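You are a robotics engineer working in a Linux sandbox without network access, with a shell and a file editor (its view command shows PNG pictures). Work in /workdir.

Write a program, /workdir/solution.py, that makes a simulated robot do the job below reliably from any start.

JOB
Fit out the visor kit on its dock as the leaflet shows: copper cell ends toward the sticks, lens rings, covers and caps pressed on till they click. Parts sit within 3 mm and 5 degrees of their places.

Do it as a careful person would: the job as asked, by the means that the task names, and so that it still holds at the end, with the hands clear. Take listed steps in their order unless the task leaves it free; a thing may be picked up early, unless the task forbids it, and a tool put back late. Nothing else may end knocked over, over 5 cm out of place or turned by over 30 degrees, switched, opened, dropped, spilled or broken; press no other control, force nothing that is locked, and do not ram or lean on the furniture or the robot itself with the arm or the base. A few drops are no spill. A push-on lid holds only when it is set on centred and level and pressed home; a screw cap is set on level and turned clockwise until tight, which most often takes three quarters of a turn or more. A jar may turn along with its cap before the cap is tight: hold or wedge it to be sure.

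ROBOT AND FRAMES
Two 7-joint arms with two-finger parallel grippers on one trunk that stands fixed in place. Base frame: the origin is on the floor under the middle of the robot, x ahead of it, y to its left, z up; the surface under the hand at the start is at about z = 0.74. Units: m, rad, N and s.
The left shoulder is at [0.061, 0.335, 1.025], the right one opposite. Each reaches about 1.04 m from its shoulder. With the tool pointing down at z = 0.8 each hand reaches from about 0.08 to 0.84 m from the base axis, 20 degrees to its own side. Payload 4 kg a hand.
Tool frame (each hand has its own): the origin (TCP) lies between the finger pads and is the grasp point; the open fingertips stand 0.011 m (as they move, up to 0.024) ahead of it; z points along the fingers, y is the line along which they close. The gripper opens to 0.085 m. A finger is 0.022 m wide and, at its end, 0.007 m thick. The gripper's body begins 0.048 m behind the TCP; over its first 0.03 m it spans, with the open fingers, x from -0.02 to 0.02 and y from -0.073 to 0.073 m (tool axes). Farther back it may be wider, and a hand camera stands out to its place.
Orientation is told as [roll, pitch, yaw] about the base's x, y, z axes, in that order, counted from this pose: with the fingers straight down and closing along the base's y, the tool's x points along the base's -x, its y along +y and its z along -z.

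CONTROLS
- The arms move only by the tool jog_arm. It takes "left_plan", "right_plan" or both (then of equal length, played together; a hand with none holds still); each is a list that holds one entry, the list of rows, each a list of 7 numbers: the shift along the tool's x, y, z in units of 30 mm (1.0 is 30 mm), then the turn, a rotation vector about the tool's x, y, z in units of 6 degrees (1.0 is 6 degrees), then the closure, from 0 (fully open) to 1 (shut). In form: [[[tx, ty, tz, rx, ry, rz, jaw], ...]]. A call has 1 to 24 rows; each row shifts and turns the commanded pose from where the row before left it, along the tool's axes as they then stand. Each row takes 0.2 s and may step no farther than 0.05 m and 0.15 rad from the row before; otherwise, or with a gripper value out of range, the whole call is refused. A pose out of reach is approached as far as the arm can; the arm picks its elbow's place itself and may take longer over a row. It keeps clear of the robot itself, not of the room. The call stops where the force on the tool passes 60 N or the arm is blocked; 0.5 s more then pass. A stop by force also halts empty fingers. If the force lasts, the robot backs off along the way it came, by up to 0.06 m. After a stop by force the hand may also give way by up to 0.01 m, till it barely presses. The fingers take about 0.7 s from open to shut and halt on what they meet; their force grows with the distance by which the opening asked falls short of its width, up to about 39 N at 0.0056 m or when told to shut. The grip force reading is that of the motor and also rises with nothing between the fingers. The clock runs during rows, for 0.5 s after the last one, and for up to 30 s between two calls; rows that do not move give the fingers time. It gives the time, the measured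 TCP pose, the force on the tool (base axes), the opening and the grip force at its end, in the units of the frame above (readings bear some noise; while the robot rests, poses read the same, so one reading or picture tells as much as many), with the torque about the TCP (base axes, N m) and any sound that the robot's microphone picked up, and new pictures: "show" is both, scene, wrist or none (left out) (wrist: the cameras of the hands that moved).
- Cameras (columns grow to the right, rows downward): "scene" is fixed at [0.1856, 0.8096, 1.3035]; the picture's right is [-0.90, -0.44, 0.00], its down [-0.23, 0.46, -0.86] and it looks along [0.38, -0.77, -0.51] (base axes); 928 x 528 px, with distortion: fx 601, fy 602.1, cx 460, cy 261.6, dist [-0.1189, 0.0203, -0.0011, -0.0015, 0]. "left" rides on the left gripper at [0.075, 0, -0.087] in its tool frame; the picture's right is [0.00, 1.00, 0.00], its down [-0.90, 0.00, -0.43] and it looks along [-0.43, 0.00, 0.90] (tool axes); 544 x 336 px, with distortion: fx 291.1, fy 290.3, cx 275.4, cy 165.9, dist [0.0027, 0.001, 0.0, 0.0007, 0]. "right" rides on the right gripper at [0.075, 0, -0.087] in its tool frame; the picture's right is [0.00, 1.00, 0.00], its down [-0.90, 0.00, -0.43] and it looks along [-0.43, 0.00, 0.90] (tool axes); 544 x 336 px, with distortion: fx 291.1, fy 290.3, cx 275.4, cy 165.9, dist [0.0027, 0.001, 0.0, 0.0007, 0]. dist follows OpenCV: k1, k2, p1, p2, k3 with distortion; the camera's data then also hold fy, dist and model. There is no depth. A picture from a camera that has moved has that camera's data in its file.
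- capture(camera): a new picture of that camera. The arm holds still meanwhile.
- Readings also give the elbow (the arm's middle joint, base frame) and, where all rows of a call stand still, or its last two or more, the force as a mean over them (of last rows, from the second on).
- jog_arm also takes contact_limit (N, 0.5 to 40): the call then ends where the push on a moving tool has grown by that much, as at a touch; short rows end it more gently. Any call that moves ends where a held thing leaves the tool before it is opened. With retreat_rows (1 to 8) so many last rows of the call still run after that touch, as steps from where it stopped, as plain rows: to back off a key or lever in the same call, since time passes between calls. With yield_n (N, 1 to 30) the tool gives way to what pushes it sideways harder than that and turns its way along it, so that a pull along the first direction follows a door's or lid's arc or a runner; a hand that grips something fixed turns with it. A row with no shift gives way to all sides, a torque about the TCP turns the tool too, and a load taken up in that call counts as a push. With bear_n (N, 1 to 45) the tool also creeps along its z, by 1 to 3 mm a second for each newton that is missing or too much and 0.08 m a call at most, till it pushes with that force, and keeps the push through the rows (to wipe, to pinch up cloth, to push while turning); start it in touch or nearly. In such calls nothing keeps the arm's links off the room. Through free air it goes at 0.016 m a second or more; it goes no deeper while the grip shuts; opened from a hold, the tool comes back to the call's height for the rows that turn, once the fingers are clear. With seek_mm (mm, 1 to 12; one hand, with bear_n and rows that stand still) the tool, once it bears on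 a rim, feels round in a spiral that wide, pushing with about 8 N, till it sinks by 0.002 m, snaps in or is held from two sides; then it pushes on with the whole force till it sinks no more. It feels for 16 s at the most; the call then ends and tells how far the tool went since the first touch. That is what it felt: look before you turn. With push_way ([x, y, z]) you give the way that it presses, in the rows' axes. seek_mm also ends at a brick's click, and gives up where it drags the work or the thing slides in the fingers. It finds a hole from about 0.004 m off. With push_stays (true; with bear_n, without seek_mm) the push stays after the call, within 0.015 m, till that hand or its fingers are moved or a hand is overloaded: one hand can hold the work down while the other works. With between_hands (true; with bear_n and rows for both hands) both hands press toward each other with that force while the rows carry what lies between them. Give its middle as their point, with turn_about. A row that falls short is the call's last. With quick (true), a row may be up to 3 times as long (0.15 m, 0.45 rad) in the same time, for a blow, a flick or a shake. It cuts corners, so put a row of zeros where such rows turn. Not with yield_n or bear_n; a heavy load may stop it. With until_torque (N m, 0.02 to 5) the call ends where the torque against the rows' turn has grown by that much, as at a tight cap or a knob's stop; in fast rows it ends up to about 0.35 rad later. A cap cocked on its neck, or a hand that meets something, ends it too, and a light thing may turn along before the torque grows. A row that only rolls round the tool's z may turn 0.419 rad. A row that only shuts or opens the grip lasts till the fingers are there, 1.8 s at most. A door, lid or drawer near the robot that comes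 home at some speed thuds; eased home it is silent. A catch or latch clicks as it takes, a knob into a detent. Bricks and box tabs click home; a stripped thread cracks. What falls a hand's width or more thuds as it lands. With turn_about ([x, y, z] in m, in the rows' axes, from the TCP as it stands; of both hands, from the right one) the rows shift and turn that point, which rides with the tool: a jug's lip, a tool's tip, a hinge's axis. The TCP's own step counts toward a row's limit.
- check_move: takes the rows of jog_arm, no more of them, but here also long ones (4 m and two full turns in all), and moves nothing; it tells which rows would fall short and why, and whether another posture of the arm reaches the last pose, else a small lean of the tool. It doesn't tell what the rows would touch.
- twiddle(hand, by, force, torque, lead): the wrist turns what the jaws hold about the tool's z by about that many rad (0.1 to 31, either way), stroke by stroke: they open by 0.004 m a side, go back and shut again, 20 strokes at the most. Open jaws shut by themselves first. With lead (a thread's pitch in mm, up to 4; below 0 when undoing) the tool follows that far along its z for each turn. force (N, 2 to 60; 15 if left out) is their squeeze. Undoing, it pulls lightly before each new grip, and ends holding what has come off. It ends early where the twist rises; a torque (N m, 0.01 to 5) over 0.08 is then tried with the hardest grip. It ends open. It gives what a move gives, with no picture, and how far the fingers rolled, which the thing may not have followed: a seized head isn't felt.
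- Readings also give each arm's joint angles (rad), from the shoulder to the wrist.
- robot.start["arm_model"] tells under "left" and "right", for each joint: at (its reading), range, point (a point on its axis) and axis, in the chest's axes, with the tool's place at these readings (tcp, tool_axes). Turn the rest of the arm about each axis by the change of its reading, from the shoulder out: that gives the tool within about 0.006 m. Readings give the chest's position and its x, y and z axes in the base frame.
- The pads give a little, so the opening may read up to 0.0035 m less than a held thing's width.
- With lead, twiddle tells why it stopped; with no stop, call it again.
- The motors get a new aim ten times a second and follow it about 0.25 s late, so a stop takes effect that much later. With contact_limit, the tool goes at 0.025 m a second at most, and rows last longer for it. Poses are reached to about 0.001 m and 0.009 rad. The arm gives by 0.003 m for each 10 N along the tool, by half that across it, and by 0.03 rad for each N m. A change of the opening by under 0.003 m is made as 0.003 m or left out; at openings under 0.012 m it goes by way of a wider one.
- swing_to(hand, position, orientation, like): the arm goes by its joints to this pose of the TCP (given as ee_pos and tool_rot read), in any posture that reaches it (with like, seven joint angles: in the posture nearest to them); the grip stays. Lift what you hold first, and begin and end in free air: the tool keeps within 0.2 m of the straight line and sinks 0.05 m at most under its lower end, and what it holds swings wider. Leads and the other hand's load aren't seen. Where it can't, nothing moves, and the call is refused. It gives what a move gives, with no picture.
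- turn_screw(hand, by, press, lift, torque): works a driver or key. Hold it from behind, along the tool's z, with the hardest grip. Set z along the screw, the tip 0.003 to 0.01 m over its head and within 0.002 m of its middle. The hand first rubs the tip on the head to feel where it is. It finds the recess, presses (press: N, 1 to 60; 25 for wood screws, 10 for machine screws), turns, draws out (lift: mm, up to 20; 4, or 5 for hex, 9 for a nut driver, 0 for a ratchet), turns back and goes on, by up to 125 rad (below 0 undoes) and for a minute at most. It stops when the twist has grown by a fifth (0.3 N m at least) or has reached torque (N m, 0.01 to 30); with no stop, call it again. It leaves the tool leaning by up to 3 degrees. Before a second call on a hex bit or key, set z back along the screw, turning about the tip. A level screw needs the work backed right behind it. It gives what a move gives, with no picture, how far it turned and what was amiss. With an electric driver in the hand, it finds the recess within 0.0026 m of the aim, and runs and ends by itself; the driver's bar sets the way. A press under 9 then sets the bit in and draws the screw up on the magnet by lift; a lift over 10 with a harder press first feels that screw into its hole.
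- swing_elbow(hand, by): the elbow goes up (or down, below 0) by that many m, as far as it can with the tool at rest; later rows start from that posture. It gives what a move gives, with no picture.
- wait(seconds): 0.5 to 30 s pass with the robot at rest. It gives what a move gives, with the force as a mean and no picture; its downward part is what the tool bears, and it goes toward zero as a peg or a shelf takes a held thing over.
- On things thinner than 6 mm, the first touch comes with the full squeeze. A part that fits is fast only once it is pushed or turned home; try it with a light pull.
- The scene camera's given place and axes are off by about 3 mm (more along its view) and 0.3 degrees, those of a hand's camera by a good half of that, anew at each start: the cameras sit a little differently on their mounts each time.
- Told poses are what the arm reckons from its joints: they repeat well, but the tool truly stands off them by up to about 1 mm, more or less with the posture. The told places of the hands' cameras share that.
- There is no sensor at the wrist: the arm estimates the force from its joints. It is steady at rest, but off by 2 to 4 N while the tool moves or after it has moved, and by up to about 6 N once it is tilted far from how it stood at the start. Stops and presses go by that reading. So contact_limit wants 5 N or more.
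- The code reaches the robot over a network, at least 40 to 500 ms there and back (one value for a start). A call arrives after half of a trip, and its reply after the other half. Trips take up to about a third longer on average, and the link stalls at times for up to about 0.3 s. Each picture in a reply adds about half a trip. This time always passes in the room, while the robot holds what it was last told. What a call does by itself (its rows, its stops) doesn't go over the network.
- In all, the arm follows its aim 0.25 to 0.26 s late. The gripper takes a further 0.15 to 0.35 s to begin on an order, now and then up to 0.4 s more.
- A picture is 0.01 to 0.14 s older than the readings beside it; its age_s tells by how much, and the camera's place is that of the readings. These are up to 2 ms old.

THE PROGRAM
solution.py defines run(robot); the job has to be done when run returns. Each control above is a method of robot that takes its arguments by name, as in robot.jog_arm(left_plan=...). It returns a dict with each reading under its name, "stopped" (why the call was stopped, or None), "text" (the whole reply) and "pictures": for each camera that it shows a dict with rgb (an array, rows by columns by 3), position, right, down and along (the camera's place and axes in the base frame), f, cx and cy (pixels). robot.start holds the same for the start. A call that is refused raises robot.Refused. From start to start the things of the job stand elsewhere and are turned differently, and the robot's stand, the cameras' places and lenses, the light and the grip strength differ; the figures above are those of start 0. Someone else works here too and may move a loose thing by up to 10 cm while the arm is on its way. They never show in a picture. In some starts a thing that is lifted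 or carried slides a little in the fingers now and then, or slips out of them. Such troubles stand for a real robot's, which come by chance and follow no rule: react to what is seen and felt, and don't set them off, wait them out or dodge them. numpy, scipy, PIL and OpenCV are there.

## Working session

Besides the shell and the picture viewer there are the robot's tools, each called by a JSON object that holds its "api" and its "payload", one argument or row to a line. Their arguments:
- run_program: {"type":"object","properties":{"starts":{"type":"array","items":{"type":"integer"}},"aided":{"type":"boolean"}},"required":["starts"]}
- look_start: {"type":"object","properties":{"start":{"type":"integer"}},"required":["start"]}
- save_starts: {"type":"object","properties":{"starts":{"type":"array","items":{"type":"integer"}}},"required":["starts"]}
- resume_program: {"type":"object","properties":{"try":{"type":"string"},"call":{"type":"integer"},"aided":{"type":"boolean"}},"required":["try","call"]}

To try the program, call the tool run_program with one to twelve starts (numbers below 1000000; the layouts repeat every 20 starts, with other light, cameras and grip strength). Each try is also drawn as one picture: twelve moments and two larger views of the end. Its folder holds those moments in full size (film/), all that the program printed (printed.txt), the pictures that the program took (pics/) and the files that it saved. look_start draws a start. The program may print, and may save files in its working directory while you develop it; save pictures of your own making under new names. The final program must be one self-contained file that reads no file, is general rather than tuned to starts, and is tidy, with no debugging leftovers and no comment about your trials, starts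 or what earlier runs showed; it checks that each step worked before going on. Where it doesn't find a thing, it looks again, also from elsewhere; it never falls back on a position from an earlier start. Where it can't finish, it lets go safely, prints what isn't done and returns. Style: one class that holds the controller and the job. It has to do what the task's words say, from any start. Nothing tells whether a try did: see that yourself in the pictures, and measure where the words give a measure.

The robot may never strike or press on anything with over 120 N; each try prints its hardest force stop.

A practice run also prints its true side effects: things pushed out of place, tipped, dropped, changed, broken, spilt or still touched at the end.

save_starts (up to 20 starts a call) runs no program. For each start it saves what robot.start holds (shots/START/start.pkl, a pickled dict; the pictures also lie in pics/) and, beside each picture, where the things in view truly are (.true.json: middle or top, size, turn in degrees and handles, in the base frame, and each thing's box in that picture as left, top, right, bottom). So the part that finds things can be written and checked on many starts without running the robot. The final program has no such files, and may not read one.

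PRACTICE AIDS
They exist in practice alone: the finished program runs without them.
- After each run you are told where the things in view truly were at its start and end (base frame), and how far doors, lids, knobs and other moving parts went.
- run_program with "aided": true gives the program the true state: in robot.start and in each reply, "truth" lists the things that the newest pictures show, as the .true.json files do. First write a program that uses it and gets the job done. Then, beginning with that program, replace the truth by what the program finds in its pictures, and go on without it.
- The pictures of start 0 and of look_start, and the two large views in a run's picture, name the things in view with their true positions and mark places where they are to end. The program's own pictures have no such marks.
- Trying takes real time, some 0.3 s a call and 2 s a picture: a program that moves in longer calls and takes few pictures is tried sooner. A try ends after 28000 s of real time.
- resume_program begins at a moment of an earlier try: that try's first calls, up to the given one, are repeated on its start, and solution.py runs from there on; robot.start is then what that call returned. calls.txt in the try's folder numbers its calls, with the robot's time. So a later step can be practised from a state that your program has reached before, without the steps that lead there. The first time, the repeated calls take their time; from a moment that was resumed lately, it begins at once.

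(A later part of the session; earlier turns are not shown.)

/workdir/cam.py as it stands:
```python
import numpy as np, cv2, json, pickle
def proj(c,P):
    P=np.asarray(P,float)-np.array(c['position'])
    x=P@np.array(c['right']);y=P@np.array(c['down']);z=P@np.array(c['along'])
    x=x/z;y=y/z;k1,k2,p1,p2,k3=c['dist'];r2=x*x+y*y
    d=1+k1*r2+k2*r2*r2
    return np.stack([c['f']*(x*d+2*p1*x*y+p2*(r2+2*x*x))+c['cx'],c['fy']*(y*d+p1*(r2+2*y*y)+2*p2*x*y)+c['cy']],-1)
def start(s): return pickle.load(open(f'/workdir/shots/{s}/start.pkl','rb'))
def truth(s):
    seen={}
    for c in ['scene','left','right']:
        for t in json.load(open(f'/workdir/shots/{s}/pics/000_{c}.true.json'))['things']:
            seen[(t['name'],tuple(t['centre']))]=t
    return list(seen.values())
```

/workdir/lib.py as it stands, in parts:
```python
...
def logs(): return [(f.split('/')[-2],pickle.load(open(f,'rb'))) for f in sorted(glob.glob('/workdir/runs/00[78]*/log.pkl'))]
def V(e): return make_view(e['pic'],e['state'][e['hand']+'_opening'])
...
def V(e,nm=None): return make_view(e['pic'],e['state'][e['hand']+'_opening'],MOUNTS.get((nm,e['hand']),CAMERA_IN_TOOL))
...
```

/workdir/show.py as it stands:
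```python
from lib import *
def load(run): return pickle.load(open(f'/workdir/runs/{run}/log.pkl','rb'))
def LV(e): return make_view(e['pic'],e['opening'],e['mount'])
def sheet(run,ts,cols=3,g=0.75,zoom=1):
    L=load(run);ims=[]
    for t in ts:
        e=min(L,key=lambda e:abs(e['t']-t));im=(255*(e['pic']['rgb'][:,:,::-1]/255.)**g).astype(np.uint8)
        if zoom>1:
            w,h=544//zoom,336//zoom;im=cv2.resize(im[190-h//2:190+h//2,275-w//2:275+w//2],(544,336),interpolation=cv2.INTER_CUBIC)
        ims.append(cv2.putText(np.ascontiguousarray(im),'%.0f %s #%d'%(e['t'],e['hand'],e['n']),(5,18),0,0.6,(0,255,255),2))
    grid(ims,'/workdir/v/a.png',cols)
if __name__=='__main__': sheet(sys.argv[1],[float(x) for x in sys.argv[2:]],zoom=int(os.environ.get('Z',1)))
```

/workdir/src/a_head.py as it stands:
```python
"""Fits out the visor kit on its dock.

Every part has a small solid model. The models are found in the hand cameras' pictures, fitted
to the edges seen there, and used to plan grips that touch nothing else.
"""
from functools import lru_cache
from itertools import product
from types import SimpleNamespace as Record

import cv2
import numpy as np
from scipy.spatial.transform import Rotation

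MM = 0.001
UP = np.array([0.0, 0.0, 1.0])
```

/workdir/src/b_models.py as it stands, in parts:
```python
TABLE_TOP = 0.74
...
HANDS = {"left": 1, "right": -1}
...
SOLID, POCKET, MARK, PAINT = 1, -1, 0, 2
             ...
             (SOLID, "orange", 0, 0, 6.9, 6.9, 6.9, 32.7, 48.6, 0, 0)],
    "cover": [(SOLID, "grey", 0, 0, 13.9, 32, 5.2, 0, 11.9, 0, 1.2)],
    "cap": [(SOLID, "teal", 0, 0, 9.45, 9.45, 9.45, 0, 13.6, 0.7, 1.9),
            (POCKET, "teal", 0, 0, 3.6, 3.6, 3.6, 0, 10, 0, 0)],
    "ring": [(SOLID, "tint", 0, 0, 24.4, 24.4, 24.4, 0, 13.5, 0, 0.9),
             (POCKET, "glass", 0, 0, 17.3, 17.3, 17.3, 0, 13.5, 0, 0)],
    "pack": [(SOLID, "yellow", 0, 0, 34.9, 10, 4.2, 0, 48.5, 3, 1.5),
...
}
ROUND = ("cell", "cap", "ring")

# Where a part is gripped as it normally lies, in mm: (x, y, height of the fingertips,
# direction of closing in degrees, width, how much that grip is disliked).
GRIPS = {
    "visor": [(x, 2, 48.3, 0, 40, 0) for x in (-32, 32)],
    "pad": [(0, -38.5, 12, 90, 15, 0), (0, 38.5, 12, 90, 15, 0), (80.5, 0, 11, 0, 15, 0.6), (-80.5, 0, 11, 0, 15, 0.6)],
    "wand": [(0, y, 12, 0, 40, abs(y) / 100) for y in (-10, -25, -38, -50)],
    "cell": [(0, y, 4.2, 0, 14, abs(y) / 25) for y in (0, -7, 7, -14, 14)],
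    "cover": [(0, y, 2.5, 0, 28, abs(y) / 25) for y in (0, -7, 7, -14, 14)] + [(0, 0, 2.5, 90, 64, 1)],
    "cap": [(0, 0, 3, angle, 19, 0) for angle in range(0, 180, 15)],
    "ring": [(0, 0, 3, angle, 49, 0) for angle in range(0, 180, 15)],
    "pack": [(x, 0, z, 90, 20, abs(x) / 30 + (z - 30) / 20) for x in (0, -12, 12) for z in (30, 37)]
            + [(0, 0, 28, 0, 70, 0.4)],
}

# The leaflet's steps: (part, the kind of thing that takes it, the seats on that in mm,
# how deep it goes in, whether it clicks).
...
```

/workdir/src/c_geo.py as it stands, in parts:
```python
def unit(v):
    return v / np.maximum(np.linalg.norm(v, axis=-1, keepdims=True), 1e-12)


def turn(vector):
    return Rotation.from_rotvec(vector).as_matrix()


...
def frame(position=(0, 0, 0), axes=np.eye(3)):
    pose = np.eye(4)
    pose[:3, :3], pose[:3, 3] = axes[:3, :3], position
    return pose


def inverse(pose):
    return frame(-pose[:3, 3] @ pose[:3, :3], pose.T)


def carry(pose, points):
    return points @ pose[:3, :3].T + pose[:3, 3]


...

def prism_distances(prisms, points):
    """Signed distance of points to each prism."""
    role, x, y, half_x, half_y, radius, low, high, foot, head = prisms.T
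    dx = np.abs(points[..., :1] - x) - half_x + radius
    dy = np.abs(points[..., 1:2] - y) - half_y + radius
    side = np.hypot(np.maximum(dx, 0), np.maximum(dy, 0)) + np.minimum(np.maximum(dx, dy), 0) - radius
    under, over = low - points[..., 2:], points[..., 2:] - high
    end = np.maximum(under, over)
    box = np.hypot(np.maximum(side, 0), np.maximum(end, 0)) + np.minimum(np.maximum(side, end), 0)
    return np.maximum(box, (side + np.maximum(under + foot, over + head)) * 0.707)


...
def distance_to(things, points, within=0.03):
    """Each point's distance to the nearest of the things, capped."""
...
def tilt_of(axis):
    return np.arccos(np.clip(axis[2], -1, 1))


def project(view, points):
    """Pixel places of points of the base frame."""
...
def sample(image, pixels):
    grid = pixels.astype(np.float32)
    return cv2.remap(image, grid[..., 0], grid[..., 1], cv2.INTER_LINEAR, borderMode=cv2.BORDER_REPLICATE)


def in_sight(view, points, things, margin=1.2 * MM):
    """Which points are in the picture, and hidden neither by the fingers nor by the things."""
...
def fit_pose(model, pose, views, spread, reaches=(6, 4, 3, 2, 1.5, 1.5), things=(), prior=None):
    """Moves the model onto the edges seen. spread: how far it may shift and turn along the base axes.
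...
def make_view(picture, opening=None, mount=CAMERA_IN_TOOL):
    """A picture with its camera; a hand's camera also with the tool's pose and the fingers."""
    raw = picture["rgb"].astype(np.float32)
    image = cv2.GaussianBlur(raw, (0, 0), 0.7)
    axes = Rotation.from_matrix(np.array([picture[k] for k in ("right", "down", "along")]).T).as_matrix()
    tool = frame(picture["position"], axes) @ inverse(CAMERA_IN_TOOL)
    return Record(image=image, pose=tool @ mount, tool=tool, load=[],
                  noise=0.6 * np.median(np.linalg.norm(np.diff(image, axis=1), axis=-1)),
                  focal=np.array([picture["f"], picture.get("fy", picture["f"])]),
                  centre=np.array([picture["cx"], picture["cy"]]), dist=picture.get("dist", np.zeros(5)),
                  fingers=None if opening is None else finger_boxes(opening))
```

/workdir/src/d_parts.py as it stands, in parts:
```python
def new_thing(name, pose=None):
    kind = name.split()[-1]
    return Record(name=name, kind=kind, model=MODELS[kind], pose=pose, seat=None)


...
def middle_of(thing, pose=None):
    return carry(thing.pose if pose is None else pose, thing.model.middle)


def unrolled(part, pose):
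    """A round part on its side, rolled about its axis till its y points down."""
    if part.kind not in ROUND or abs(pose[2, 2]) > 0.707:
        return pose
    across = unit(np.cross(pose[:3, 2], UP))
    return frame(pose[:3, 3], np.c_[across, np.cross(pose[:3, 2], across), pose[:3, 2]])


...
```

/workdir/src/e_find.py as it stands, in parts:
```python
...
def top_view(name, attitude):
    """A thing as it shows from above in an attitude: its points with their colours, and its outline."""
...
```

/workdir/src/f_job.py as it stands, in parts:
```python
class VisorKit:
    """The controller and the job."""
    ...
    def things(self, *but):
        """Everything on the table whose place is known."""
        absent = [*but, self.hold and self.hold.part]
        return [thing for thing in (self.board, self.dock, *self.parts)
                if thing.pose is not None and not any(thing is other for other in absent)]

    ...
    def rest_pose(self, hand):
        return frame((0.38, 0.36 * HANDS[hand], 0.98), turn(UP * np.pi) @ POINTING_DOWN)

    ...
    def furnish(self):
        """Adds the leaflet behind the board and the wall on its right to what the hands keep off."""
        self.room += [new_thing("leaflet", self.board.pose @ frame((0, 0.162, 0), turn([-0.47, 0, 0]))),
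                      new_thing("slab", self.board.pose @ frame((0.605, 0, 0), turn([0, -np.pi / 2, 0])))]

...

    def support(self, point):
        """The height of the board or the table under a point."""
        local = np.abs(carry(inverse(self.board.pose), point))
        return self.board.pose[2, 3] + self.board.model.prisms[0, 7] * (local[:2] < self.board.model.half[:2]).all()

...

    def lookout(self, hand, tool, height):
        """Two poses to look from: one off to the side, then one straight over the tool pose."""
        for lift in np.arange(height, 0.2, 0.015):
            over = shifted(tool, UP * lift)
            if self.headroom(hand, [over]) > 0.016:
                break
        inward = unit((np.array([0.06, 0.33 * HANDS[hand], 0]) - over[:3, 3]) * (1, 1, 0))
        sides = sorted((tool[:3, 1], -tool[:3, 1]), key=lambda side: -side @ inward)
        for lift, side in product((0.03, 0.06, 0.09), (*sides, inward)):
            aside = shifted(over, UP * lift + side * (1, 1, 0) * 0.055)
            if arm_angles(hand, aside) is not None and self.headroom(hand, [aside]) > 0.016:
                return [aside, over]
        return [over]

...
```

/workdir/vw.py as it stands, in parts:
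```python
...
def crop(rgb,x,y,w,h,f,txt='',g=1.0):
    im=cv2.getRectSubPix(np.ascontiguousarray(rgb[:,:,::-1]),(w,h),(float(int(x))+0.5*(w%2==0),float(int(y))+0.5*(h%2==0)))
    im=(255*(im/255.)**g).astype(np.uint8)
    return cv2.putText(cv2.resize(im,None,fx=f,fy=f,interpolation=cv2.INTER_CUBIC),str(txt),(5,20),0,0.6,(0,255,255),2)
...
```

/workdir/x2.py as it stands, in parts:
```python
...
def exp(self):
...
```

```bash
cd /workdir && python3 - <<'E'
s=open('src/a_head.py').read()
s=s.replace('from scipy.spatial.transform','from scipy.spatial import ConvexHull\nfrom scipy.spatial.transform')
open('src/a_head.py','w').write(s)
s=open('src/b_models.py').read()
s=s.replace('''ROUND = ("cell", "cap", "ring")
''','''ROUND = ("cell", "cap", "ring")

# How a colour shows, as the logarithms of red over green, blue over green and brightness over
# the picture's white: (middle, leeway).
COLOURS = {
    "blue": ((-0.58, 0.57, -0.5), (0.3, 0.25, 0.9)), "red": ((0.75, 0, -0.6), (0.4, 0.25, 0.9)),
    "teal": ((-1.05, 0.07, -0.5), (0.45, 0.22, 0.9)), "green": ((-0.68, -0.28, -0.6), (0.32, 0.2, 0.9)),
    "orange": ((0.32, -0.72, -0.4), (0.22, 0.4, 0.9)), "yellow": ((0.06, -0.83, -0.2), (0.18, 0.33, 0.9)),
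    "wood": ((0.03, -0.17, -0.2), (0.16, 0.13, 0.6)), "white": ((-0.11, 0.06, 0.15), (0.2, 0.17, 0.45)),
    "grey": ((-0.18, 0.12, -0.5), (0.2, 0.17, 0.42)), "dark": ((-0.18, 0.15, -1.25), (0.28, 0.22, 0.6)),
}

# How things may lie, the usual way first, as turns in degrees.
FLAT, OVER, ON_SIDE, ON_END = (0, 0, 0), (180, 0, 0), (-90, 0, 0), (0, 90, 0)
ATTITUDES = {"cell": [ON_SIDE, FLAT, OVER], "cap": [FLAT, ON_SIDE, OVER], "ring": [FLAT, OVER, ON_SIDE],
             "pack": [FLAT, ON_SIDE, ON_END], "cover": [FLAT, OVER, ON_END], "wand": [FLAT, ON_END, (0, -90, 0), OVER]}
''')
open('src/b_models.py','w').write(s)
s=open('src/c_geo.py').read()
s=s.replace('''def prism_distances(prisms, points):
    """Signed distance of points to each prism."""
    role, x, y, half_x, half_y, radius, low, high, foot, head = prisms.T
    dx = np.abs(points[..., :1] - x) - half_x + radius
    dy = np.abs(points[..., 1:2] - y) - half_y + radius
    side = np.hypot(np.maximum(dx, 0), np.maximum(dy, 0)) + np.minimum(np.maximum(dx, dy), 0) - radius
''','''def side_distances(prisms, points):
    """Signed distance of points to each prism's outline, seen from above."""
    x, y, half_x, half_y, radius = prisms.T[1:6]
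    dx = np.abs(points[..., :1] - x) - half_x + radius
    dy = np.abs(points[..., 1:2] - y) - half_y + radius
    return np.hypot(np.maximum(dx, 0), np.maximum(dy, 0)) + np.minimum(np.maximum(dx, dy), 0) - radius


def prism_distances(prisms, points):
    """Signed distance of points to each prism."""
    low, high, foot, head = prisms.T[6:]
    side = side_distances(prisms, points)
''')
s=s.replace('''    return Record(image=image, pose=tool @ mount, tool=tool, load=[],
''','''    red, green, blue = np.log(image + 4).transpose(2, 0, 1)
    light = np.log(image.mean(axis=2) + 4)
    return Record(image=image, pose=tool @ mount, tool=tool, load=[],
                  shades=np.dstack([red - green, blue - green, light - np.float32(np.percentile(light, 85))]),
''')
open('src/c_geo.py','w').write(s)
E
cat >> src/e_find.py <<'E'


def likeness(shades, colour):
    middle, leeway = np.array(COLOURS[colour], np.float32)
    return 1 / (1 + (((shades - middle) / leeway) ** 2).sum(axis=-1) ** 2)


def floor_height(things, points):
    """The height of the highest level surface under each point."""
    height = np.full(points.shape[:-1], TABLE_TOP)
    for thing in (thing for thing in things if thing.pose[2, 2] > 0.9):
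        local = (points[..., :2] - thing.pose[:2, 3]) @ thing.pose[:2, :2]
        near = (np.abs(local) < thing.model.half[:2]).all(axis=-1)
        top = np.full(near.sum(), -1.0)
        for prism, inside in zip(thing.model.body, side_distances(thing.model.body, local[near]).T < 0):
            top[inside] = prism[7] if prism[0] == SOLID else prism[6] if prism[6] > 0 else -1
        height[near] = np.maximum(height[near], top + local[near] @ thing.pose[2, :2] + thing.pose[2, 3])
    return height


def open_pixels(view):
    """A mask of the picture without its border, the fingers and their load."""
    mask = np.ones(view.image.shape[:2], np.uint8)
    blocks = [carry(view.tool, np.array(list(product(*box.T)))) for box in view.fingers]
    for points in blocks + [carry(load.pose, load.model.edges[:, :3]) for load in view.load]:
        cv2.fillConvexPoly(mask, cv2.convexHull(project(view, points).astype(np.int32)), 0)
    return cv2.erode(mask, np.ones((11, 11)), borderValue=0).astype(np.float32)


def evidence(views, points, colours):
    """Maps over a grid of points: the contrast in four directions, then each colour's likeness."""
    total, weights = np.zeros((4 + len(colours), *points.shape[:2]), np.float32), np.full(points.shape[:2], 1e-3)
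    total += 0.25e-3
    for view in views:
        pixels = project(view, points)
        weight = sample(open_pixels(view), pixels) * unit(view.pose[:3, 3] - points)[..., 2].clip(0) ** 4
        rows, columns = np.nonzero(weight)
        if not len(rows):
            continue
        window = np.s_[rows.min():rows.max() + 1, columns.min():columns.max() + 1]
        shades = sample(view.shades, pixels[window])
        maps = [np.linalg.norm(np.roll(shades, way, (0, 1)) - np.roll(shades, np.negative(way), (0, 1)), axis=-1)
                for way in ((1, 0), (1, 1), (0, 1), (-1, 1))]
        maps = [np.minimum(contrast / 0.3, 1) for contrast in maps] + [likeness(shades, colour) for colour in colours]
        total[:, *window] += weight[window] * maps
        weights[window] += weight[window]
    return (total / weights).astype(np.float32)


def spaced(rows, count):
    return rows[np.random.default_rng(0).permutation(len(rows))[:count]]


def telling_colours(look):
    """The colours that cover enough of a top view to be seen, with their points and weights."""
    shares = {colour: np.mean(look.colours == colour) for colour in COLOURS}
    weights = {colour: share ** 0.5 for colour, share in shares.items() if share > 0.01}
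    return [(colour, look.points[look.colours == colour], weight / sum(weights.values())) for colour, weight in weights.items()]


def likely_poses(name, attitude, views, supports, allowed, count):
    """The best matches of a top view on the supports, at points for which allowed holds: (score, pose) each."""
    look = top_view(name, attitude)
    step = max(2 * MM, look.size / 13)
    grid = np.stack(np.meshgrid(np.arange(0.2, 1.05, step), np.arange(-0.7, 0.7, step), 0.0, indexing="ij"), axis=-1)[:, :, 0]
    grid[..., 2] = floor_height(supports, grid)
    tops = np.dstack([grid[..., :2], cv2.blur(grid[..., 2], (5, 5)) + look.height])
    patches = telling_colours(look)
    maps = np.pad(evidence(views, tops, [colour for colour, _, _ in patches]), ((0, 0), (24, 24), (24, 24)))

    def mean_at(layers, places):
        cells = np.rint(places / step).astype(int) + 24
        return sum(maps[k, i:i + grid.shape[0], j:j + grid.shape[1]] for k, (i, j) in zip(layers, cells)) / len(cells)

    is_disc = new_thing(name).kind in ROUND and attitude != ON_SIDE
    best, yaws = np.zeros(grid.shape[:2]), np.zeros(grid.shape[:2])
    for yaw in [0] if is_disc else np.arange(0, 2 * np.pi, min(1.3 * step / look.size, 0.4)):
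        spin = turn(UP * yaw)[:2, :2].T
        outward = spaced(look.outward, 40) @ spin
        ways = np.rint(np.arctan2(outward[:, 1], outward[:, 0]) / (np.pi / 4)).astype(int) % 4
        colour = sum(weight * mean_at([4 + k] * 24, spaced(points, 24)[:, :2] @ spin)
                     for k, (_, points, weight) in enumerate(patches))
        score = colour * (0.2 + 0.8 * mean_at(ways, spaced(look.rim, 40) @ spin))
        yaws[score > best] = yaw
        best = np.maximum(best, score)
    best *= allowed(grid)
    peaks = []
    for _ in range(count):
        cell = np.unravel_index(best.argmax(), best.shape)
        peaks.append((best[cell], frame(grid[cell], turn(UP * yaws[cell])) @ look.lying))
        best[np.linalg.norm(grid - grid[cell], axis=-1) < 0.7 * look.size] = 0
    return peaks


def colour_match(thing, pose, views, others):
    """How well the pictures show the thing's colours where the pose puts them; None if it is out of sight."""
    attitude = max(ATTITUDES.get(thing.kind, [FLAT]), key=lambda way: turn(np.radians(way))[2] @ pose[2, :3])
    look = top_view(thing.name, attitude)
    total = weights = 0
    for colour, points, weight in telling_colours(look):
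        points = carry(pose @ inverse(look.lying), spaced(points, 40))
        shown = [(view, points[in_sight(view, points + UP * MM, others)]) for view in views]
        found = [likeness(sample(view.shades, project(view, seen)[None])[0], colour) for view, seen in shown if len(seen)]
        if sum(map(len, found)) > 4:
            total, weights = total + weight * np.concatenate(found).mean(), weights + weight
    return total / weights if weights else None


def settle(part, pose, floor, nudge):
    """The pose in which the part rests at that place, with its weight nudged aside; floor gives heights."""
    for _ in range(3):
        middle, points = middle_of(part, pose), carry(pose, part.model.edges[:, :3])
        faces = ConvexHull(np.c_[points[:, :2] - middle[:2], floor(points) - points[:, 2]]).equations
        faces = faces[faces[:, 2] > 0.6]
        planes = -faces[:, (0, 1, 3)] / faces[:, 2:3]
        along_x, along_y, rise = planes[(planes @ (*nudge, 1)).argmin()]
        pose = frame(middle + UP * rise, turn([along_y, -along_x, 0])) @ frame(-middle) @ pose
    return unrolled(part, pose)
E
python3 - <<'E'
s=open('/workdir/src/f_job.py').read()
a=s.index('    def support(self');b=s.index('    def lookout(')
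s=s[:a]+'''    def support(self, points):
        """The height of the board or the table under each point."""
        local = np.abs(carry(inverse(self.board.pose), points))
        on_board = (local[..., :2] < self.board.model.half[:2]).all(axis=-1)
        return self.board.pose[2, 3] + self.board.model.prisms[0, 7] * on_board

    def rested(self, part, pose):
        """The resting pose on board and table that is nearest to a pose."""
        poses = [settle(part, pose, self.support, nudge * 2 * MM) for nudge in np.array([(1, 1), (1, -1), (-1, 1), (-1, -1)])]
        return min(poses, key=lambda other: np.linalg.norm(other[2, :3] - pose[2, :3]))

    def refine(self, thing, pose, views, reaches=(8, 6, 4, 3, 2, 1.5, 1.5)):
        """Fits a thing freely, and as resting on board and table if that explains the pictures as well."""
        others = self.things(thing)
        if thing is self.board:
            pose, _ = fit_pose(thing.model, pose, views, (0.02, 0.02, 1e-4, 1e-4, 1e-4, 0.1), (20, 14, 10, 8))
            return fit_pose(thing.model, pose, views, (0.01, 0.01, 0.0003, 1e-4, 1e-4, 0.05), reaches)
        free, share = fit_pose(thing.model, pose, views, (0.005,) * 3 + (0.15,) * 3, reaches, others)
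        free = unrolled(thing, free)
        rest = self.rested(thing, free)
        if thing is not self.dock and abs(middle_of(thing, rest) - middle_of(thing, free))[2] < 0.006:
            level = (0.005, 0.005, 0.0003, 0.003, 0.003, 0.15)
            rest = self.rested(thing, fit_pose(thing.model, rest, views, level, (4, 3, 2), others)[0])
            rest, resting_share = fit_pose(thing.model, rest, views, level, (2, 1.5), others)
            self.note("   refine", thing.name, share, resting_share, np.degrees(np.linalg.norm(rest[2, :3] - free[2, :3])), (middle_of(thing, free) - middle_of(thing, rest)) / MM)  #DEV
            if resting_share > 0.85 * share:
                return unrolled(thing, rest), max(share, resting_share)
        return free, share

    def is_vacant(self, points):
        """Whether a part could lie at the points: on the table, in front of the leaflet."""
        if self.board.pose is None:
            return np.ones(points.shape[:-1], bool)
        local = carry(inverse(self.board.pose), points)
        return (local[..., 0] < 0.6) & ((local[..., 1] < 0.17) | (np.abs(local[..., 0]) > 0.3))

    def search(self, thing, views, attitudes, on_things=False):
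        """The best place of a thing in the pictures, as (score, pose)."""
        others = [other for other in self.things(thing) if other is not self.board]
        supports = [] if thing is self.board else [self.board, *(others if on_things else [])]

        def allowed(points):
            return self.is_vacant(points) & (floor_height(others, points) < points[..., 2] + 0.012)

        peaks = [peak for attitude in attitudes for peak in likely_poses(thing.name, attitude, views, supports, allowed, 3)]
        peaks.sort(key=lambda peak: -peak[0])
        best = 0, None
        for coarse, guess in peaks[:6]:
            if coarse < max(0.12, 0.6 * peaks[0][0] * (best[0] > 0.4)):
                break
            middle = middle_of(thing, guess)
            near = [view for view in views if thing.model.half.max() > 0.1 or in_sight(view, middle[None], [])[0]]
            for spin in (0, np.pi) if thing.kind in ("board", "dock", "visor", "pad") else (0,):
                pose = frame(middle, turn(UP * spin)) @ frame(-middle) @ guess
                if thing is not self.board and guess[2, 3] < self.support(middle) + thing.model.half.max():
                    pose = self.rested(thing, pose)
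                pose, share = self.refine(thing, pose, near)
                score = share * (colour_match(thing, pose, near, others) or 0) ** 0.5
                self.note("  cand", thing.name, coarse, share, score, middle_of(thing, pose) / MM, pose[2, :3])  #DEV
                if score > best[0] and distance_to(others, middle_of(thing, pose)[None])[0] > 3 * MM:
                    best = score, pose
        return best

    def find_all(self, views):
        for thing in [self.board, self.dock, *sorted(self.parts, key=lambda part: (part.kind == "cover", -part.model.half.max()))]:
            score, thing.pose = self.search(thing, views, ATTITUDES.get(thing.kind, [FLAT]))
            self.note("FOUND", thing.name, score)  #DEV
        self.furnish()

'''+s[b:]
open('/workdir/src/f_job.py','w').write(s)
E
cat > det.py <<'E'
from show import *
from types import SimpleNamespace as NS
NAME={'charging dock':'dock','trial visor':'visor','face pad':'pad','control wand':'wand','battery cell':'cell','cell cover':'cover','stick cap':'cap','red lens ring':'red ring','blue lens ring':'blue ring','power pack':'pack','visor kit board':'board'}
VERB=int(os.environ.get('VERB',0));SC={}
def note(s,*a):
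    if a[0]=='FOUND': SC.setdefault(a[1],[]).append(a[2])
    if VERB: print(*[round(float(x),2) if isinstance(x,(float,np.floating)) else x for x in a])
VisorKit.note=note
ST=logs()[0][1][0]['state']
def surveys():
    for f in sorted(glob.glob('runs/00[78]*/log.pkl')+glob.glob('runs/012*/log.pkl')):
        nm=f.split('/')[1]
        def get(f=f,nm=nm):
            L=pickle.load(open(f,'rb'));k=VisorKit(NS(start=ST))
            for h in HANDS: k.tool[h]=k.rest_pose(h)
            if nm<'009': es=L[1:9];vs=[V(e,nm) for e in es]
            else: es=L[:8];vs=[make_view(e['pic'],e['opening'],[x for x in L if x['hand']==e['hand']][-1]['mount']) for e in es]
            T=list({(t['name'],tuple(np.round(t['centre'],2))):t for e in es for t in e['truth'] if t['name'] in NAME}.values())
            return k,vs,T
        yield nm,get
def compare(k,T):
    out=[];seen={}
    for th in [k.board,k.dock,*sorted(k.parts,key=lambda part:(part.kind=="cover",-part.model.half.max()))]:
        i=seen[th.name]=seen.get(th.name,-1)+1;sc=SC[th.name][i]
        if th.pose is None: out.append(f'!{th.name} none');continue
        t=min([t for t in T if NAME[t['name']]==th.name],key=lambda t:np.linalg.norm(t['centre']-middle_of(th)))
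        d=(middle_of(th)-t['centre'])/MM;P=th.pose[:3,:3]@(turn([np.pi/2,0,0]) if th.kind=='cell' else np.eye(3))
        tl=np.degrees(tilt_of(P[:,2]));yaw=np.degrees(np.arctan2(-P[0,1],P[1,1]));per={'cover':180,'pack':180}.get(th.kind,360)
        dy=0 if th.kind in('cap','ring') else (yaw-t['yaw']+per/2)%per-per/2
        bad=np.linalg.norm(d)>2.5 or abs(dy)>3 or (abs(tl-t['tilt'])>3 and th.kind!='cell') or sc<.45
        if bad: out.append('%s %.2f d%s yaw%.0f tilt %.0f/%d'%(th.name,sc,np.round(d).astype(int),dy,tl,t['tilt']))
    return out
if __name__=='__main__':
  for i,(nm,get) in enumerate(surveys()):
    if (sys.argv[1] in('0','1') and i%2==int(sys.argv[1])) or nm in sys.argv[1:]:
        k,vs,T=get();t0=time.time();SC.clear();k.find_all(vs);print(nm,round(time.time()-t0),'; '.join(compare(k,T)),flush=True)
E
export OMP_NUM_THREADS=1 OPENBLAS_NUM_THREADS=1; VERB=1 python3 det.py 008_start1 | grep -v refine | cut -c1-150
```

```text
  cand board 0.56 0.24 0.18 [668.01 -37.97 750.45] [-0. -0.  1.]
  cand board 0.56 0.25 0.16 [669.86 -37.84 750.52] [0. 0. 1.]
  cand board 0.33 0.15 0.1 [599.64 211.85 750.51] [ 0. -0.  1.]
  cand board 0.33 0.14 0.07 [601.13 211.39 750.53] [0. 0. 1.]
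  cand board 0.31 0.17 0.12 [ 510.24 -324.08  750.55] [0. 0. 1.]
  cand board 0.31 0.16 0.09 [ 516.47 -329.12  750.52] [-0. -0.  1.]
FOUND board 0.18
  cand dock 0.81 0.52 0.46 [618.04 -36.03 761.39] [ 0. -0.  1.]
  cand dock 0.81 0.49 0.44 [617.1  -36.08 761.41] [-0.  0.  1.]
  cand dock 0.58 0.17 0.13 [731.56 -80.02 760.81] [-0.   -0.02  1.  ]
  cand dock 0.58 0.16 0.11 [732.11 -79.16 760.73] [ 0.   -0.02  1.  ]
  cand dock 0.51 0.17 0.13 [694.3   60.62 761.23] [-0.  0.  1.]
  cand dock 0.51 0.19 0.14 [694.36  59.84 761.23] [ 0.   -0.02  1.  ]
FOUND dock 0.46
  cand visor 0.74 0.83 0.78 [786.41  70.55 776.41] [-0.  0.  1.]
  cand visor 0.74 0.57 0.48 [788.49  70.39 776.7 ] [ 0. -0.  1.]
  cand visor 0.46 0.25 0.17 [810.45  -7.96 776.9 ] [-0. -0.  1.]
  cand visor 0.46 0.26 0.16 [811.26  -8.43 776.92] [-0.  0.  1.]
FOUND visor 0.78
  cand pad 0.72 0.8 0.69 [ 788.2  -144.74  761.73] [ 0. -0.  1.]
  cand pad 0.72 0.74 0.58 [ 788.19 -144.76  761.69] [-0.  0.  1.]
  cand pad 0.46 0.19 0.15 [708.16  58.48 759.67] [0.06 0.05 1.  ]
  cand pad 0.46 0.19 0.13 [707.08  58.5  761.69] [ 0. -0.  1.]
FOUND pad 0.69
  cand wand 0.71 0.81 0.73 [ 622.01 -258.15  764.22] [-0. -0.  1.]
  cand wand 0.71 0.79 0.68 [618.3  186.17 763.42] [ 0. -0.  1.]
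  cand wand 0.63 0.35 0.34 [ 864.71 -322.44  754.26] [ 0.51  0.   -0.86]
  cand wand 0.63 0.36 0.35 [814.98 543.21 753.13] [ 0.    0.05 -1.  ]
  cand wand 0.61 0.46 0.39 [814.5  549.4  759.79] [-1. -0.  0.]
  cand wand 0.61 0.37 0.37 [616.43 543.91 753.13] [ 0.    0.05 -1.  ]
FOUND wand 0.73
  cand wand 0.71 0.79 0.68 [618.3  186.17 763.42] [ 0. -0.  1.]
  cand wand 0.66 0.81 0.74 [ 622.01 -258.15  764.22] [-0. -0.  1.]
  cand wand 0.63 0.35 0.34 [ 864.71 -322.44  754.26] [ 0.51  0.   -0.86]
  cand wand 0.63 0.36 0.35 [814.98 543.21 753.13] [ 0.    0.05 -1.  ]
  cand wand 0.61 0.46 0.39 [814.5  549.4  759.79] [-1. -0.  0.]
  cand wand 0.61 0.37 0.37 [616.43 543.91 753.13] [ 0.    0.05 -1.  ]
FOUND wand 0.68
  cand pack 0.86 0.6 0.56 [ 751.59 -354.07  780.27] [-0.99  0.04 -0.11]
  cand pack 0.82 0.96 0.87 [ 742.82 -350.21  773.41] [-0. -0.  1.]
  cand pack 0.79 0.65 0.56 [ 733.47 -345.06  783.9 ] [-1. -0. -0.]
  cand pack 0.55 0.53 0.41 [ 740.17 -365.55  759.02] [-0. -1.  0.]
  cand pack 0.53 0.48 0.36 [ 747.88 -339.97  758.97] [ 0. -1.  0.]
FOUND pack 0.87
  cand blue ring 0.9 0.89 0.81 [ 742.36 -285.17  755.85] [0. 0. 1.]
  cand blue ring 0.9 0.88 0.8 [ 742.41 -284.84  755.71] [ 0. -0. -1.]
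FOUND blue ring 0.81
  cand red ring 0.89 0.85 0.83 [792.84 316.75 754.58] [-0.02 -0.01  1.  ]
  cand red ring 0.89 0.62 0.59 [793.03 316.79 753.44] [-0.28  0.08 -0.96]
FOUND red ring 0.83
  cand cell 0.76 0.93 0.79 [ 632.11 -394.61  756.11] [ 0. -1.  0.]
  cand cell 0.72 0.92 0.78 [751.55 220.68 755.88] [ 0. -1.  0.]
  cand cell 0.68 0.53 0.43 [ 749.1  -146.37  771.76] [0.06 0.09 0.99]
  cand cell 0.54 0.57 0.5 [ 749.38 -151.37  763.69] [ 0.04 -0.02  1.  ]
  cand cell 0.54 0.62 0.46 [ 749.14 -137.98  767.99] [ 0.05 -0.15  0.99]
FOUND cell 0.79
  cand cell 0.76 0.93 0.79 [ 632.11 -394.61  756.11] [ 0. -1.  0.]
  cand cell 0.72 0.92 0.78 [751.55 220.68 755.88] [ 0. -1.  0.]
  cand cell 0.68 0.53 0.43 [ 749.1  -146.37  771.76] [0.06 0.09 0.99]
  cand cell 0.54 0.57 0.5 [ 749.38 -151.37  763.69] [ 0.04 -0.02  1.  ]
  cand cell 0.54 0.62 0.46 [ 749.14 -137.98  767.99] [ 0.05 -0.15  0.99]
FOUND cell 0.78
  cand cap 0.84 0.96 0.87 [ 645.62 -318.34  755.81] [-0.  0.  1.]
  cand cap 0.84 0.79 0.72 [ 645.51 -318.19  755.42] [-0. -0. -1.]
  cand cap 0.83 0.73 0.61 [809.47 202.49 755.57] [-0.   -0.98  0.21]
  cand cap 0.77 0.94 0.82 [810.18 201.82 755.07] [0.   0.04 1.  ]
  cand cap 0.77 0.77 0.67 [810.18 201.86 753.89] [ 0.   -0.03 -1.  ]
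  cand cap 0.67 0.8 0.72 [ 645.39 -317.61  755.36] [-0.   -0.99  0.11]
FOUND cap 0.87
  cand cap 0.84 0.97 0.87 [ 645.63 -318.34  755.8 ] [-0.  0.  1.]
  cand cap 0.84 0.85 0.76 [ 645.5  -318.18  755.43] [-0. -0. -1.]
  cand cap 0.83 0.73 0.61 [809.47 202.49 755.57] [-0.   -0.98  0.21]
  cand cap 0.77 0.94 0.82 [810.18 201.82 755.07] [0.   0.04 1.  ]
  cand cap 0.77 0.77 0.67 [810.18 201.86 753.89] [ 0.   -0.03 -1.  ]
  cand cap 0.67 0.81 0.68 [ 644.69 -316.39  758.22] [-0. -1.  0.]
FOUND cap 0.87
  cand cover 0.79 0.84 0.83 [ 570.55 -409.07  755.49] [ 0.01 -0.21  0.98]
  cand cover 0.79 0.8 0.79 [ 570.18 -409.01  754.01] [-0.1   0.22 -0.97]
  cand cover 0.75 0.71 0.7 [451.48 590.14 746.1 ] [0.36 0.01 0.93]
  cand cover 0.75 0.5 0.48 [452.13 586.49 746.02] [-0.1  -0.01 -1.  ]
  cand cover 0.7 0.62 0.61 [426.69 589.83 746.76] [-0.36  0.05  0.93]
  cand cover 0.7 0.45 0.44 [423.51 585.94 745.9 ] [ 0.  0. -1.]
FOUND cover 0.83
  cand cover 0.79 0.8 0.79 [ 570.66 -408.99  755.88] [-0.04 -0.22  0.97]
  cand cover 0.79 0.81 0.8 [ 570.3  -408.96  754.23] [-0.1   0.22 -0.97]
  cand cover 0.75 0.71 0.7 [451.48 590.14 746.1 ] [0.36 0.01 0.93]
  cand cover 0.75 0.5 0.48 [452.13 586.49 746.02] [-0.1  -0.01 -1.  ]
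  cand cover 0.7 0.62 0.61 [426.69 589.83 746.76] [-0.36  0.05  0.93]
  cand cover 0.7 0.45 0.44 [423.51 585.94 745.9 ] [ 0.  0. -1.]
FOUND cover 0.7
008_start1 23 board 0.18 d[-27  -3   0] yaw4 tilt 0/0; dock 0.46 d[-9  0  0] yaw-1 tilt 0/0; cover 0.70 d[-88 259  -6] yaw-7 tilt 21/15
```

```bash
cd /workdir && cat > t.py <<'E'
from show import *
L=pickle.load(open('runs/006_start11/log.pkl','rb'))
print(len(L),[ (i,e.get('tag') or e.get('name')) for i,e in enumerate(L)][:60], L[0].keys())
E
python3 t.py; ls runs/006_start11/pics | head -50 | tr '\n' ' '
```

```text
19 [(0, 'cell cover pre'), (1, 'cell cover held'), (2, 'cell cover side'), (3, 'cell cover under'), (4, 'cell cover side2'), (5, 'stick cap pre'), (6, 'stick cap held'), (7, 'stick cap side'), (8, 'stick cap under'), (9, 'stick cap side2'), (10, 'blue lens ring pre'), (11, 'blue lens ring held'), (12, 'blue lens ring side'), (13, 'blue lens ring under'), (14, 'blue lens ring side2'), (15, 'face pad held'), (16, 'face pad side'), (17, 'face pad under'), (18, 'face pad side2')] dict_keys(['tag', 'hand', 'pic', 'truth', 'state'])
000_left.json 000_left.png 000_right.json 000_right.png 000_scene.json 000_scene.png 005_scene.json 005_scene.png 008_right.json 008_right.png 009_scene.json 009_scene.png 015_right.json 015_right.png 017_left.json 017_left.png 020_left.json 020_left.png 024_left.json 024_left.png 030_scene.json 030_scene.png 033_right.json 033_right.png 034_scene.json 034_scene.png 040_right.json 040_right.png 042_left.json 042_left.png 045_left.json 045_left.png 049_left.json 049_left.png 055_scene.json 055_scene.png 058_right.json 058_right.png 059_scene.json 059_scene.png 065_right.json 065_right.png 067_left.json 067_left.png 070_left.json 070_left.png 073_left.json 073_left.png 080_scene.json 080_scene.png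 
```

```bash
cd /workdir && cat > t.py <<'E'
from show import *
from vw import crop
L=pickle.load(open('runs/006_start11/log.pkl','rb'));ims=[]
for i in (2,3,8,12,13):
    e=L[i];v=make_view(e['pic']);st=e['state'];o='left' if e['hand']=='right' else 'right'
    u=project(v,np.array(st[o+'_ee_pos']));d=np.linalg.norm(v.pose[:3,3]-st[o+'_ee_pos'])
    ims.append(crop(e['pic']['rgb'],u[0],u[1],170,170,3,e['tag']+' %.2fmm/px'%(d/.291/3),.7))
grid(ims,'v/a.png',3)
E
python3 t.py
```

```text
(no output)
```

View /workdir/v/a.png

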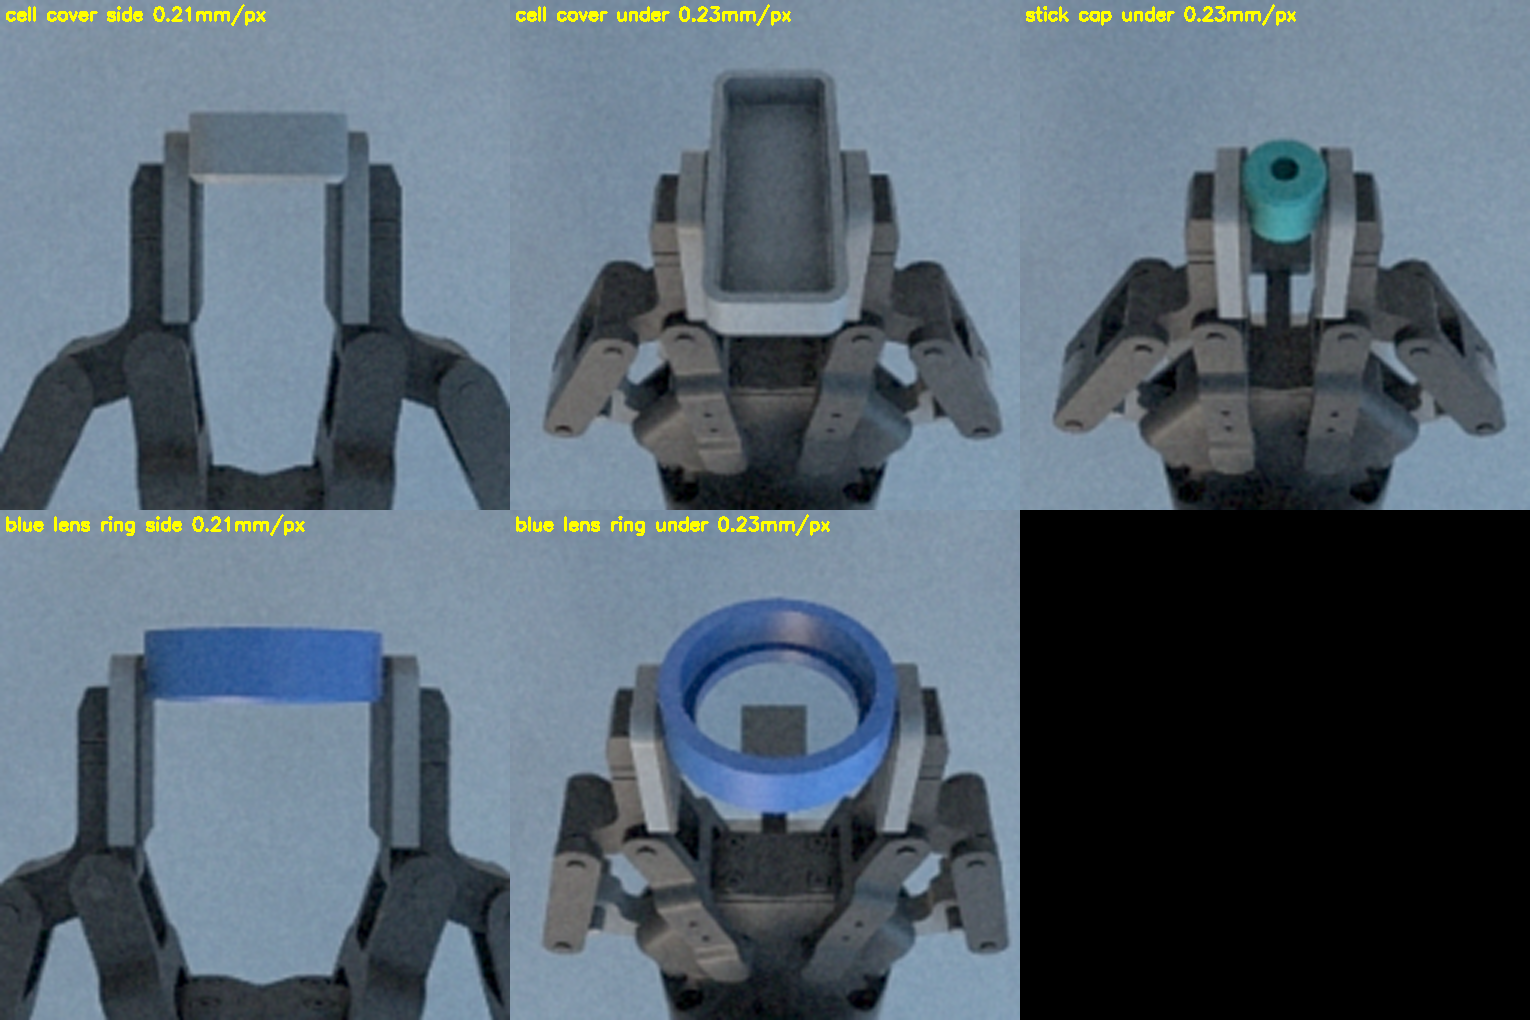

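```bash
cd /workdir && python3 - <<'E'
def sub(f,*pairs):
    s=open(f).read()
    for a,b in pairs:
        assert a in s,a
        s=s.replace(a,b)
    open(f,'w').write(s)
open('ed.py','w').write('''def sub(f,*pairs):
    f='/workdir/src/'+f;s=open(f).read()
    for a,b in pairs:
        assert s.count(a)==1,(s.count(a),a)
        s=s.replace(a,b)
    open(f,'w').write(s)
def span(f,a,b,new):
    f='/workdir/src/'+f;s=open(f).read();i=s.index(a);j=s.index(b,i) if b else len(s)
    open(f,'w').write(s[:i]+new+s[j:])
''')
from ed import *
sub('b_models.py',('0, 11.9, 0, 1.2)],','0, 11.9, 0, 1.2),\n              (POCKET, "grey", 0, 0, 11.4, 29.5, 2.7, 0, 9.5, 0, 0)],'),
('17.3, 0, 13.5, 0, 0)],','17.3, 0, 13.5, 0, 0),\n             (POCKET, "glass", 0, 0, 20.4, 20.4, 20.4, 0, 10.5, 0, 0)],'),
('3.6, 3.6, 3.6, 0, 10','3.2, 3.2, 3.2, 0, 10'))
sub('e_find.py',('top[inside] = prism[7] if prism[0] == SOLID else prism[6] if prism[6] > 0 else -1','top[inside & (prism[7] >= top)] = prism[7] if prism[0] == SOLID else prism[6] if prism[6] > 0 else -1'),
('step = max(2 * MM, look.size / 13)','step = np.clip(look.size / 14, 2 * MM, 6 * MM)\n    border = int(1.5 * look.size / step) + 2'),
('((0, 0), (24, 24), (24, 24))','((0, 0), (border,) * 2, (border,) * 2)'),('.astype(int) + 24','.astype(int) + border'),
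('''    total = weights = 0
''','''    total = weights = 0.0
'''),
('total + weight * np.concatenate(found).mean(), weights + weight\n    return total / weights if weights else None','total + weight * np.log(np.concatenate(found).mean() + 0.01), weights + weight\n    return np.exp(total / weights) if weights else 0.0'),
('; None if it is out of sight.','.'))
sub('f_job.py',('''        return (local[..., 0] < 0.6) & ((local[..., 1] < 0.17) | (np.abs(local[..., 0]) > 0.3))''','''        along, ahead = np.abs(local[..., 0]), local[..., 1]
        return (along < 0.57) & (ahead > -0.36) & ((ahead < 0.165) | (along > 0.32))'''),
('(floor_height(others, points) < points[..., 2] + 0.012)','(distance_to(others, points.reshape(-1, 3) + UP * 0.007, 0.004) > 0.003).reshape(points.shape[:2])'),
('(colour_match(thing, pose, near, others) or 0) ** 0.5','colour_match(thing, pose, near, others) ** 0.7'),
('''            pose, _ = fit_pose(thing.model, pose, views, (0.02, 0.02, 1e-4, 1e-4, 1e-4, 0.1), (20, 14, 10, 8))
''',''),
('for spin in (0, np.pi) if thing.kind in ("board", "dock", "visor", "pad") else (0,):','for spin in (0, np.pi) if thing.kind in ("dock", "visor", "pad") else (0,):'))
E
cat > both.sh <<'E'
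export OMP_NUM_THREADS=1 OPENBLAS_NUM_THREADS=1
python3 "$@" 0 > /tmp/o0.txt 2>&1 & python3 "$@" 1 > /tmp/o1.txt 2>&1; wait; cat /tmp/o0.txt /tmp/o1.txt
E
time bash both.sh det.py
```

```text
007_start16 22 board 0.16 d[  92 -262    0] yaw-156 tilt 0/0; visor 0.65 d[ 0 -2 -2] yaw-0 tilt 5/0; wand 0.39 d[ -12 -106  -11] yaw-79 tilt 177/8; blue ring 0.45 d[-1  1  2] yaw0 tilt 17/20; cell 0.43 d[-1  5  7] yaw-21 tilt 91/0; cap 0.78 d[ 1 -1 -1] yaw0 tilt 4/0; cap 0.06 d[15  1 -9] yaw0 tilt 0/0; cover 0.53 d[  48 -144    0] yaw74 tilt 99/0; cover 0.52 d[ 1 -1  1] yaw-0 tilt 8/0
008_start0 22 board 0.34 d[-1  0  0] yaw0 tilt 0/0; cell 0.79 d[2 2 0] yaw-180 tilt 0/128; cover 0.73 d[ 0  0 -1] yaw1 tilt 160/20
008_start10 21 board 0.29 d[3 0 0] yaw-0 tilt 0/0; red ring 0.85 d[3 0 0] yaw0 tilt 0/0; cap 0.88 d[ 3 -1  0] yaw0 tilt 0/0; cap 0.65 d[ 0  0 -1] yaw0 tilt 4/90
008_start15 22 board 0.15 d[  66 -271    1] yaw-149 tilt 0/0; visor 0.46 d[ 0  3 -4] yaw-0 tilt 4/0; cell 0.67 d[0 0 0] yaw-180 tilt 0/112; cell 0.61 d[  0 -14   4] yaw63 tilt 88/19; cover 0.45 d[ 273 -217   -8] yaw19 tilt 169/0; cover 0.54 d[ 274 -264   -9] yaw19 tilt 13/0
008_start19 20 board 0.36 d[ 2 -2  0] yaw0 tilt 0/0; pack 0.65 d[ 9  7 -7] yaw-0 tilt 90/0
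008_start3 24 board 0.27 d[-2 -1  0] yaw-180 tilt 0/0; visor 0.57 d[ 2 -1 -1] yaw-0 tilt 0/0; wand 0.66 d[-1  0 -5] yaw-180 tilt 178/0; red ring 0.73 d[ 3  0 -2] yaw0 tilt 18/22; cap 0.69 d[ 2 -1 -2] yaw0 tilt 178/0; cover 0.53 d[303 225   1] yaw-86 tilt 100/18
008_start6 23 board 0.23 d[-3  0  1] yaw178 tilt 0/0; cover 0.75 d[0 2 1] yaw-1 tilt 38/15; cover 0.64 d[-2  3 -2] yaw-8 tilt 36/15
012_start12 23 board 0.34 d[ 1 -1  0] yaw0 tilt 0/0; dock 0.36 d[-6  1  2] yaw0 tilt 3/2; cell 0.52 d[ 3  2 -6] yaw-0 tilt 0/0
012_start14 22 board 0.38 d[ 2 -6  0] yaw0 tilt 0/0; dock 0.80 d[3 0 0] yaw0 tilt 3/3; cell 0.69 d[3 0 0] yaw-0 tilt 0/0; cap 0.85 d[ 2  1 -1] yaw0 tilt 28/0; cover 0.72 d[-149  270   -1] yaw-13 tilt 90/0
012_start17 23 board 0.26 d[ 2 13  0] yaw0 tilt 0/0; cell 0.65 d[ 2 -1 -1] yaw-1 tilt 17/17; cell 0.31 d[ 2 -1  1] yaw-18 tilt 2/0
012_start7 23 board 0.45 d[0 2 0] yaw-180 tilt 0/0
007_start5 22 board 0.35 d[2 1 1] yaw0 tilt 0/0; visor 0.45 d[1 0 0] yaw-1 tilt 0/0; wand 0.43 d[ 2 -1  0] yaw0 tilt 0/0; pack 0.69 d[0 0 0] yaw-89 tilt 90/90; cell 0.47 d[ 0 -2  0] yaw-5 tilt 0/0; cap 0.44 d[-1  1  0] yaw0 tilt 0/0; cover 0.57 d[0 1 0] yaw3 tilt 0/0
008_start1 22 board 0.36 d[1 0 0] yaw-1 tilt 0/0; pack 0.68 d[-9  5 11] yaw1 tilt 89/0; cover 0.61 d[0 0 0] yaw1 tilt 164/15
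008_start12 21 board 0.36 d[ 2 -1  0] yaw-0 tilt 0/0; dock 0.35 d[-6  1  1] yaw0 tilt 3/2; cell 0.52 d[ 3  2 -5] yaw0 tilt 0/0
008_start18 22 board 0.30 d[0 0 1] yaw1 tilt 0/0; blue ring 0.69 d[ 1  0 -3] yaw0 tilt 1/0; red ring 0.92 d[ 3  4 -7] yaw0 tilt 15/0; cap 0.75 d[ 0 -1 -2] yaw0 tilt 0/90
008_start2 20 board 0.30 d[-3  2  1] yaw-179 tilt 0/0; dock 0.53 d[0 0 2] yaw-0 tilt 3/2; cell 0.35 d[126 361  19] yaw134 tilt 95/16; cap 0.80 d[ 0 -2 -1] yaw0 tilt 177/0
008_start4 23 board 0.27 d[5 6 0] yaw-1 tilt 0/0; visor 0.58 d[2 2 0] yaw-0 tilt 0/0; pack 0.67 d[0 9 4] yaw-0 tilt 93/0; red ring 0.86 d[0 3 0] yaw0 tilt 16/16; cap 0.87 d[1 3 0] yaw0 tilt 0/0; cover 0.75 d[0 2 0] yaw0 tilt 0/0
008_start8 22 board 0.39 d[1 0 0] yaw-0 tilt 0/0; pack 0.96 d[-1  0  0] yaw69 tilt 90/90
012_start13 23 board 0.24 d[-3 -1  0] yaw179 tilt 0/0; pack 0.65 d[ 0 10 10] yaw-1 tilt 91/0
012_start15 22 board 0.17 d[  71 -271    1] yaw-148 tilt 0/0; cell 0.72 d[0 0 0] yaw180 tilt 0/112; cell 0.63 d[  0 -13   3] yaw39 tilt 86/19; !cap none; cover 0.51 d[ 258 -298    3] yaw16 tilt 98/0; cover 0.47 d[ 273 -256   -9] yaw17 tilt 0/0
012_start2 22 board 0.30 d[-2  3  1] yaw-179 tilt 0/0; cell 0.32 d[127 361  11] yaw-49 tilt 90/16
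012_start9 23 board 0.37 d[-1  0  0] yaw180 tilt 0/0; dock 0.47 d[12 -1  1] yaw0 tilt 2/2
real	4m6.009s
user	8m4.445s
sys	0m2.530s
```

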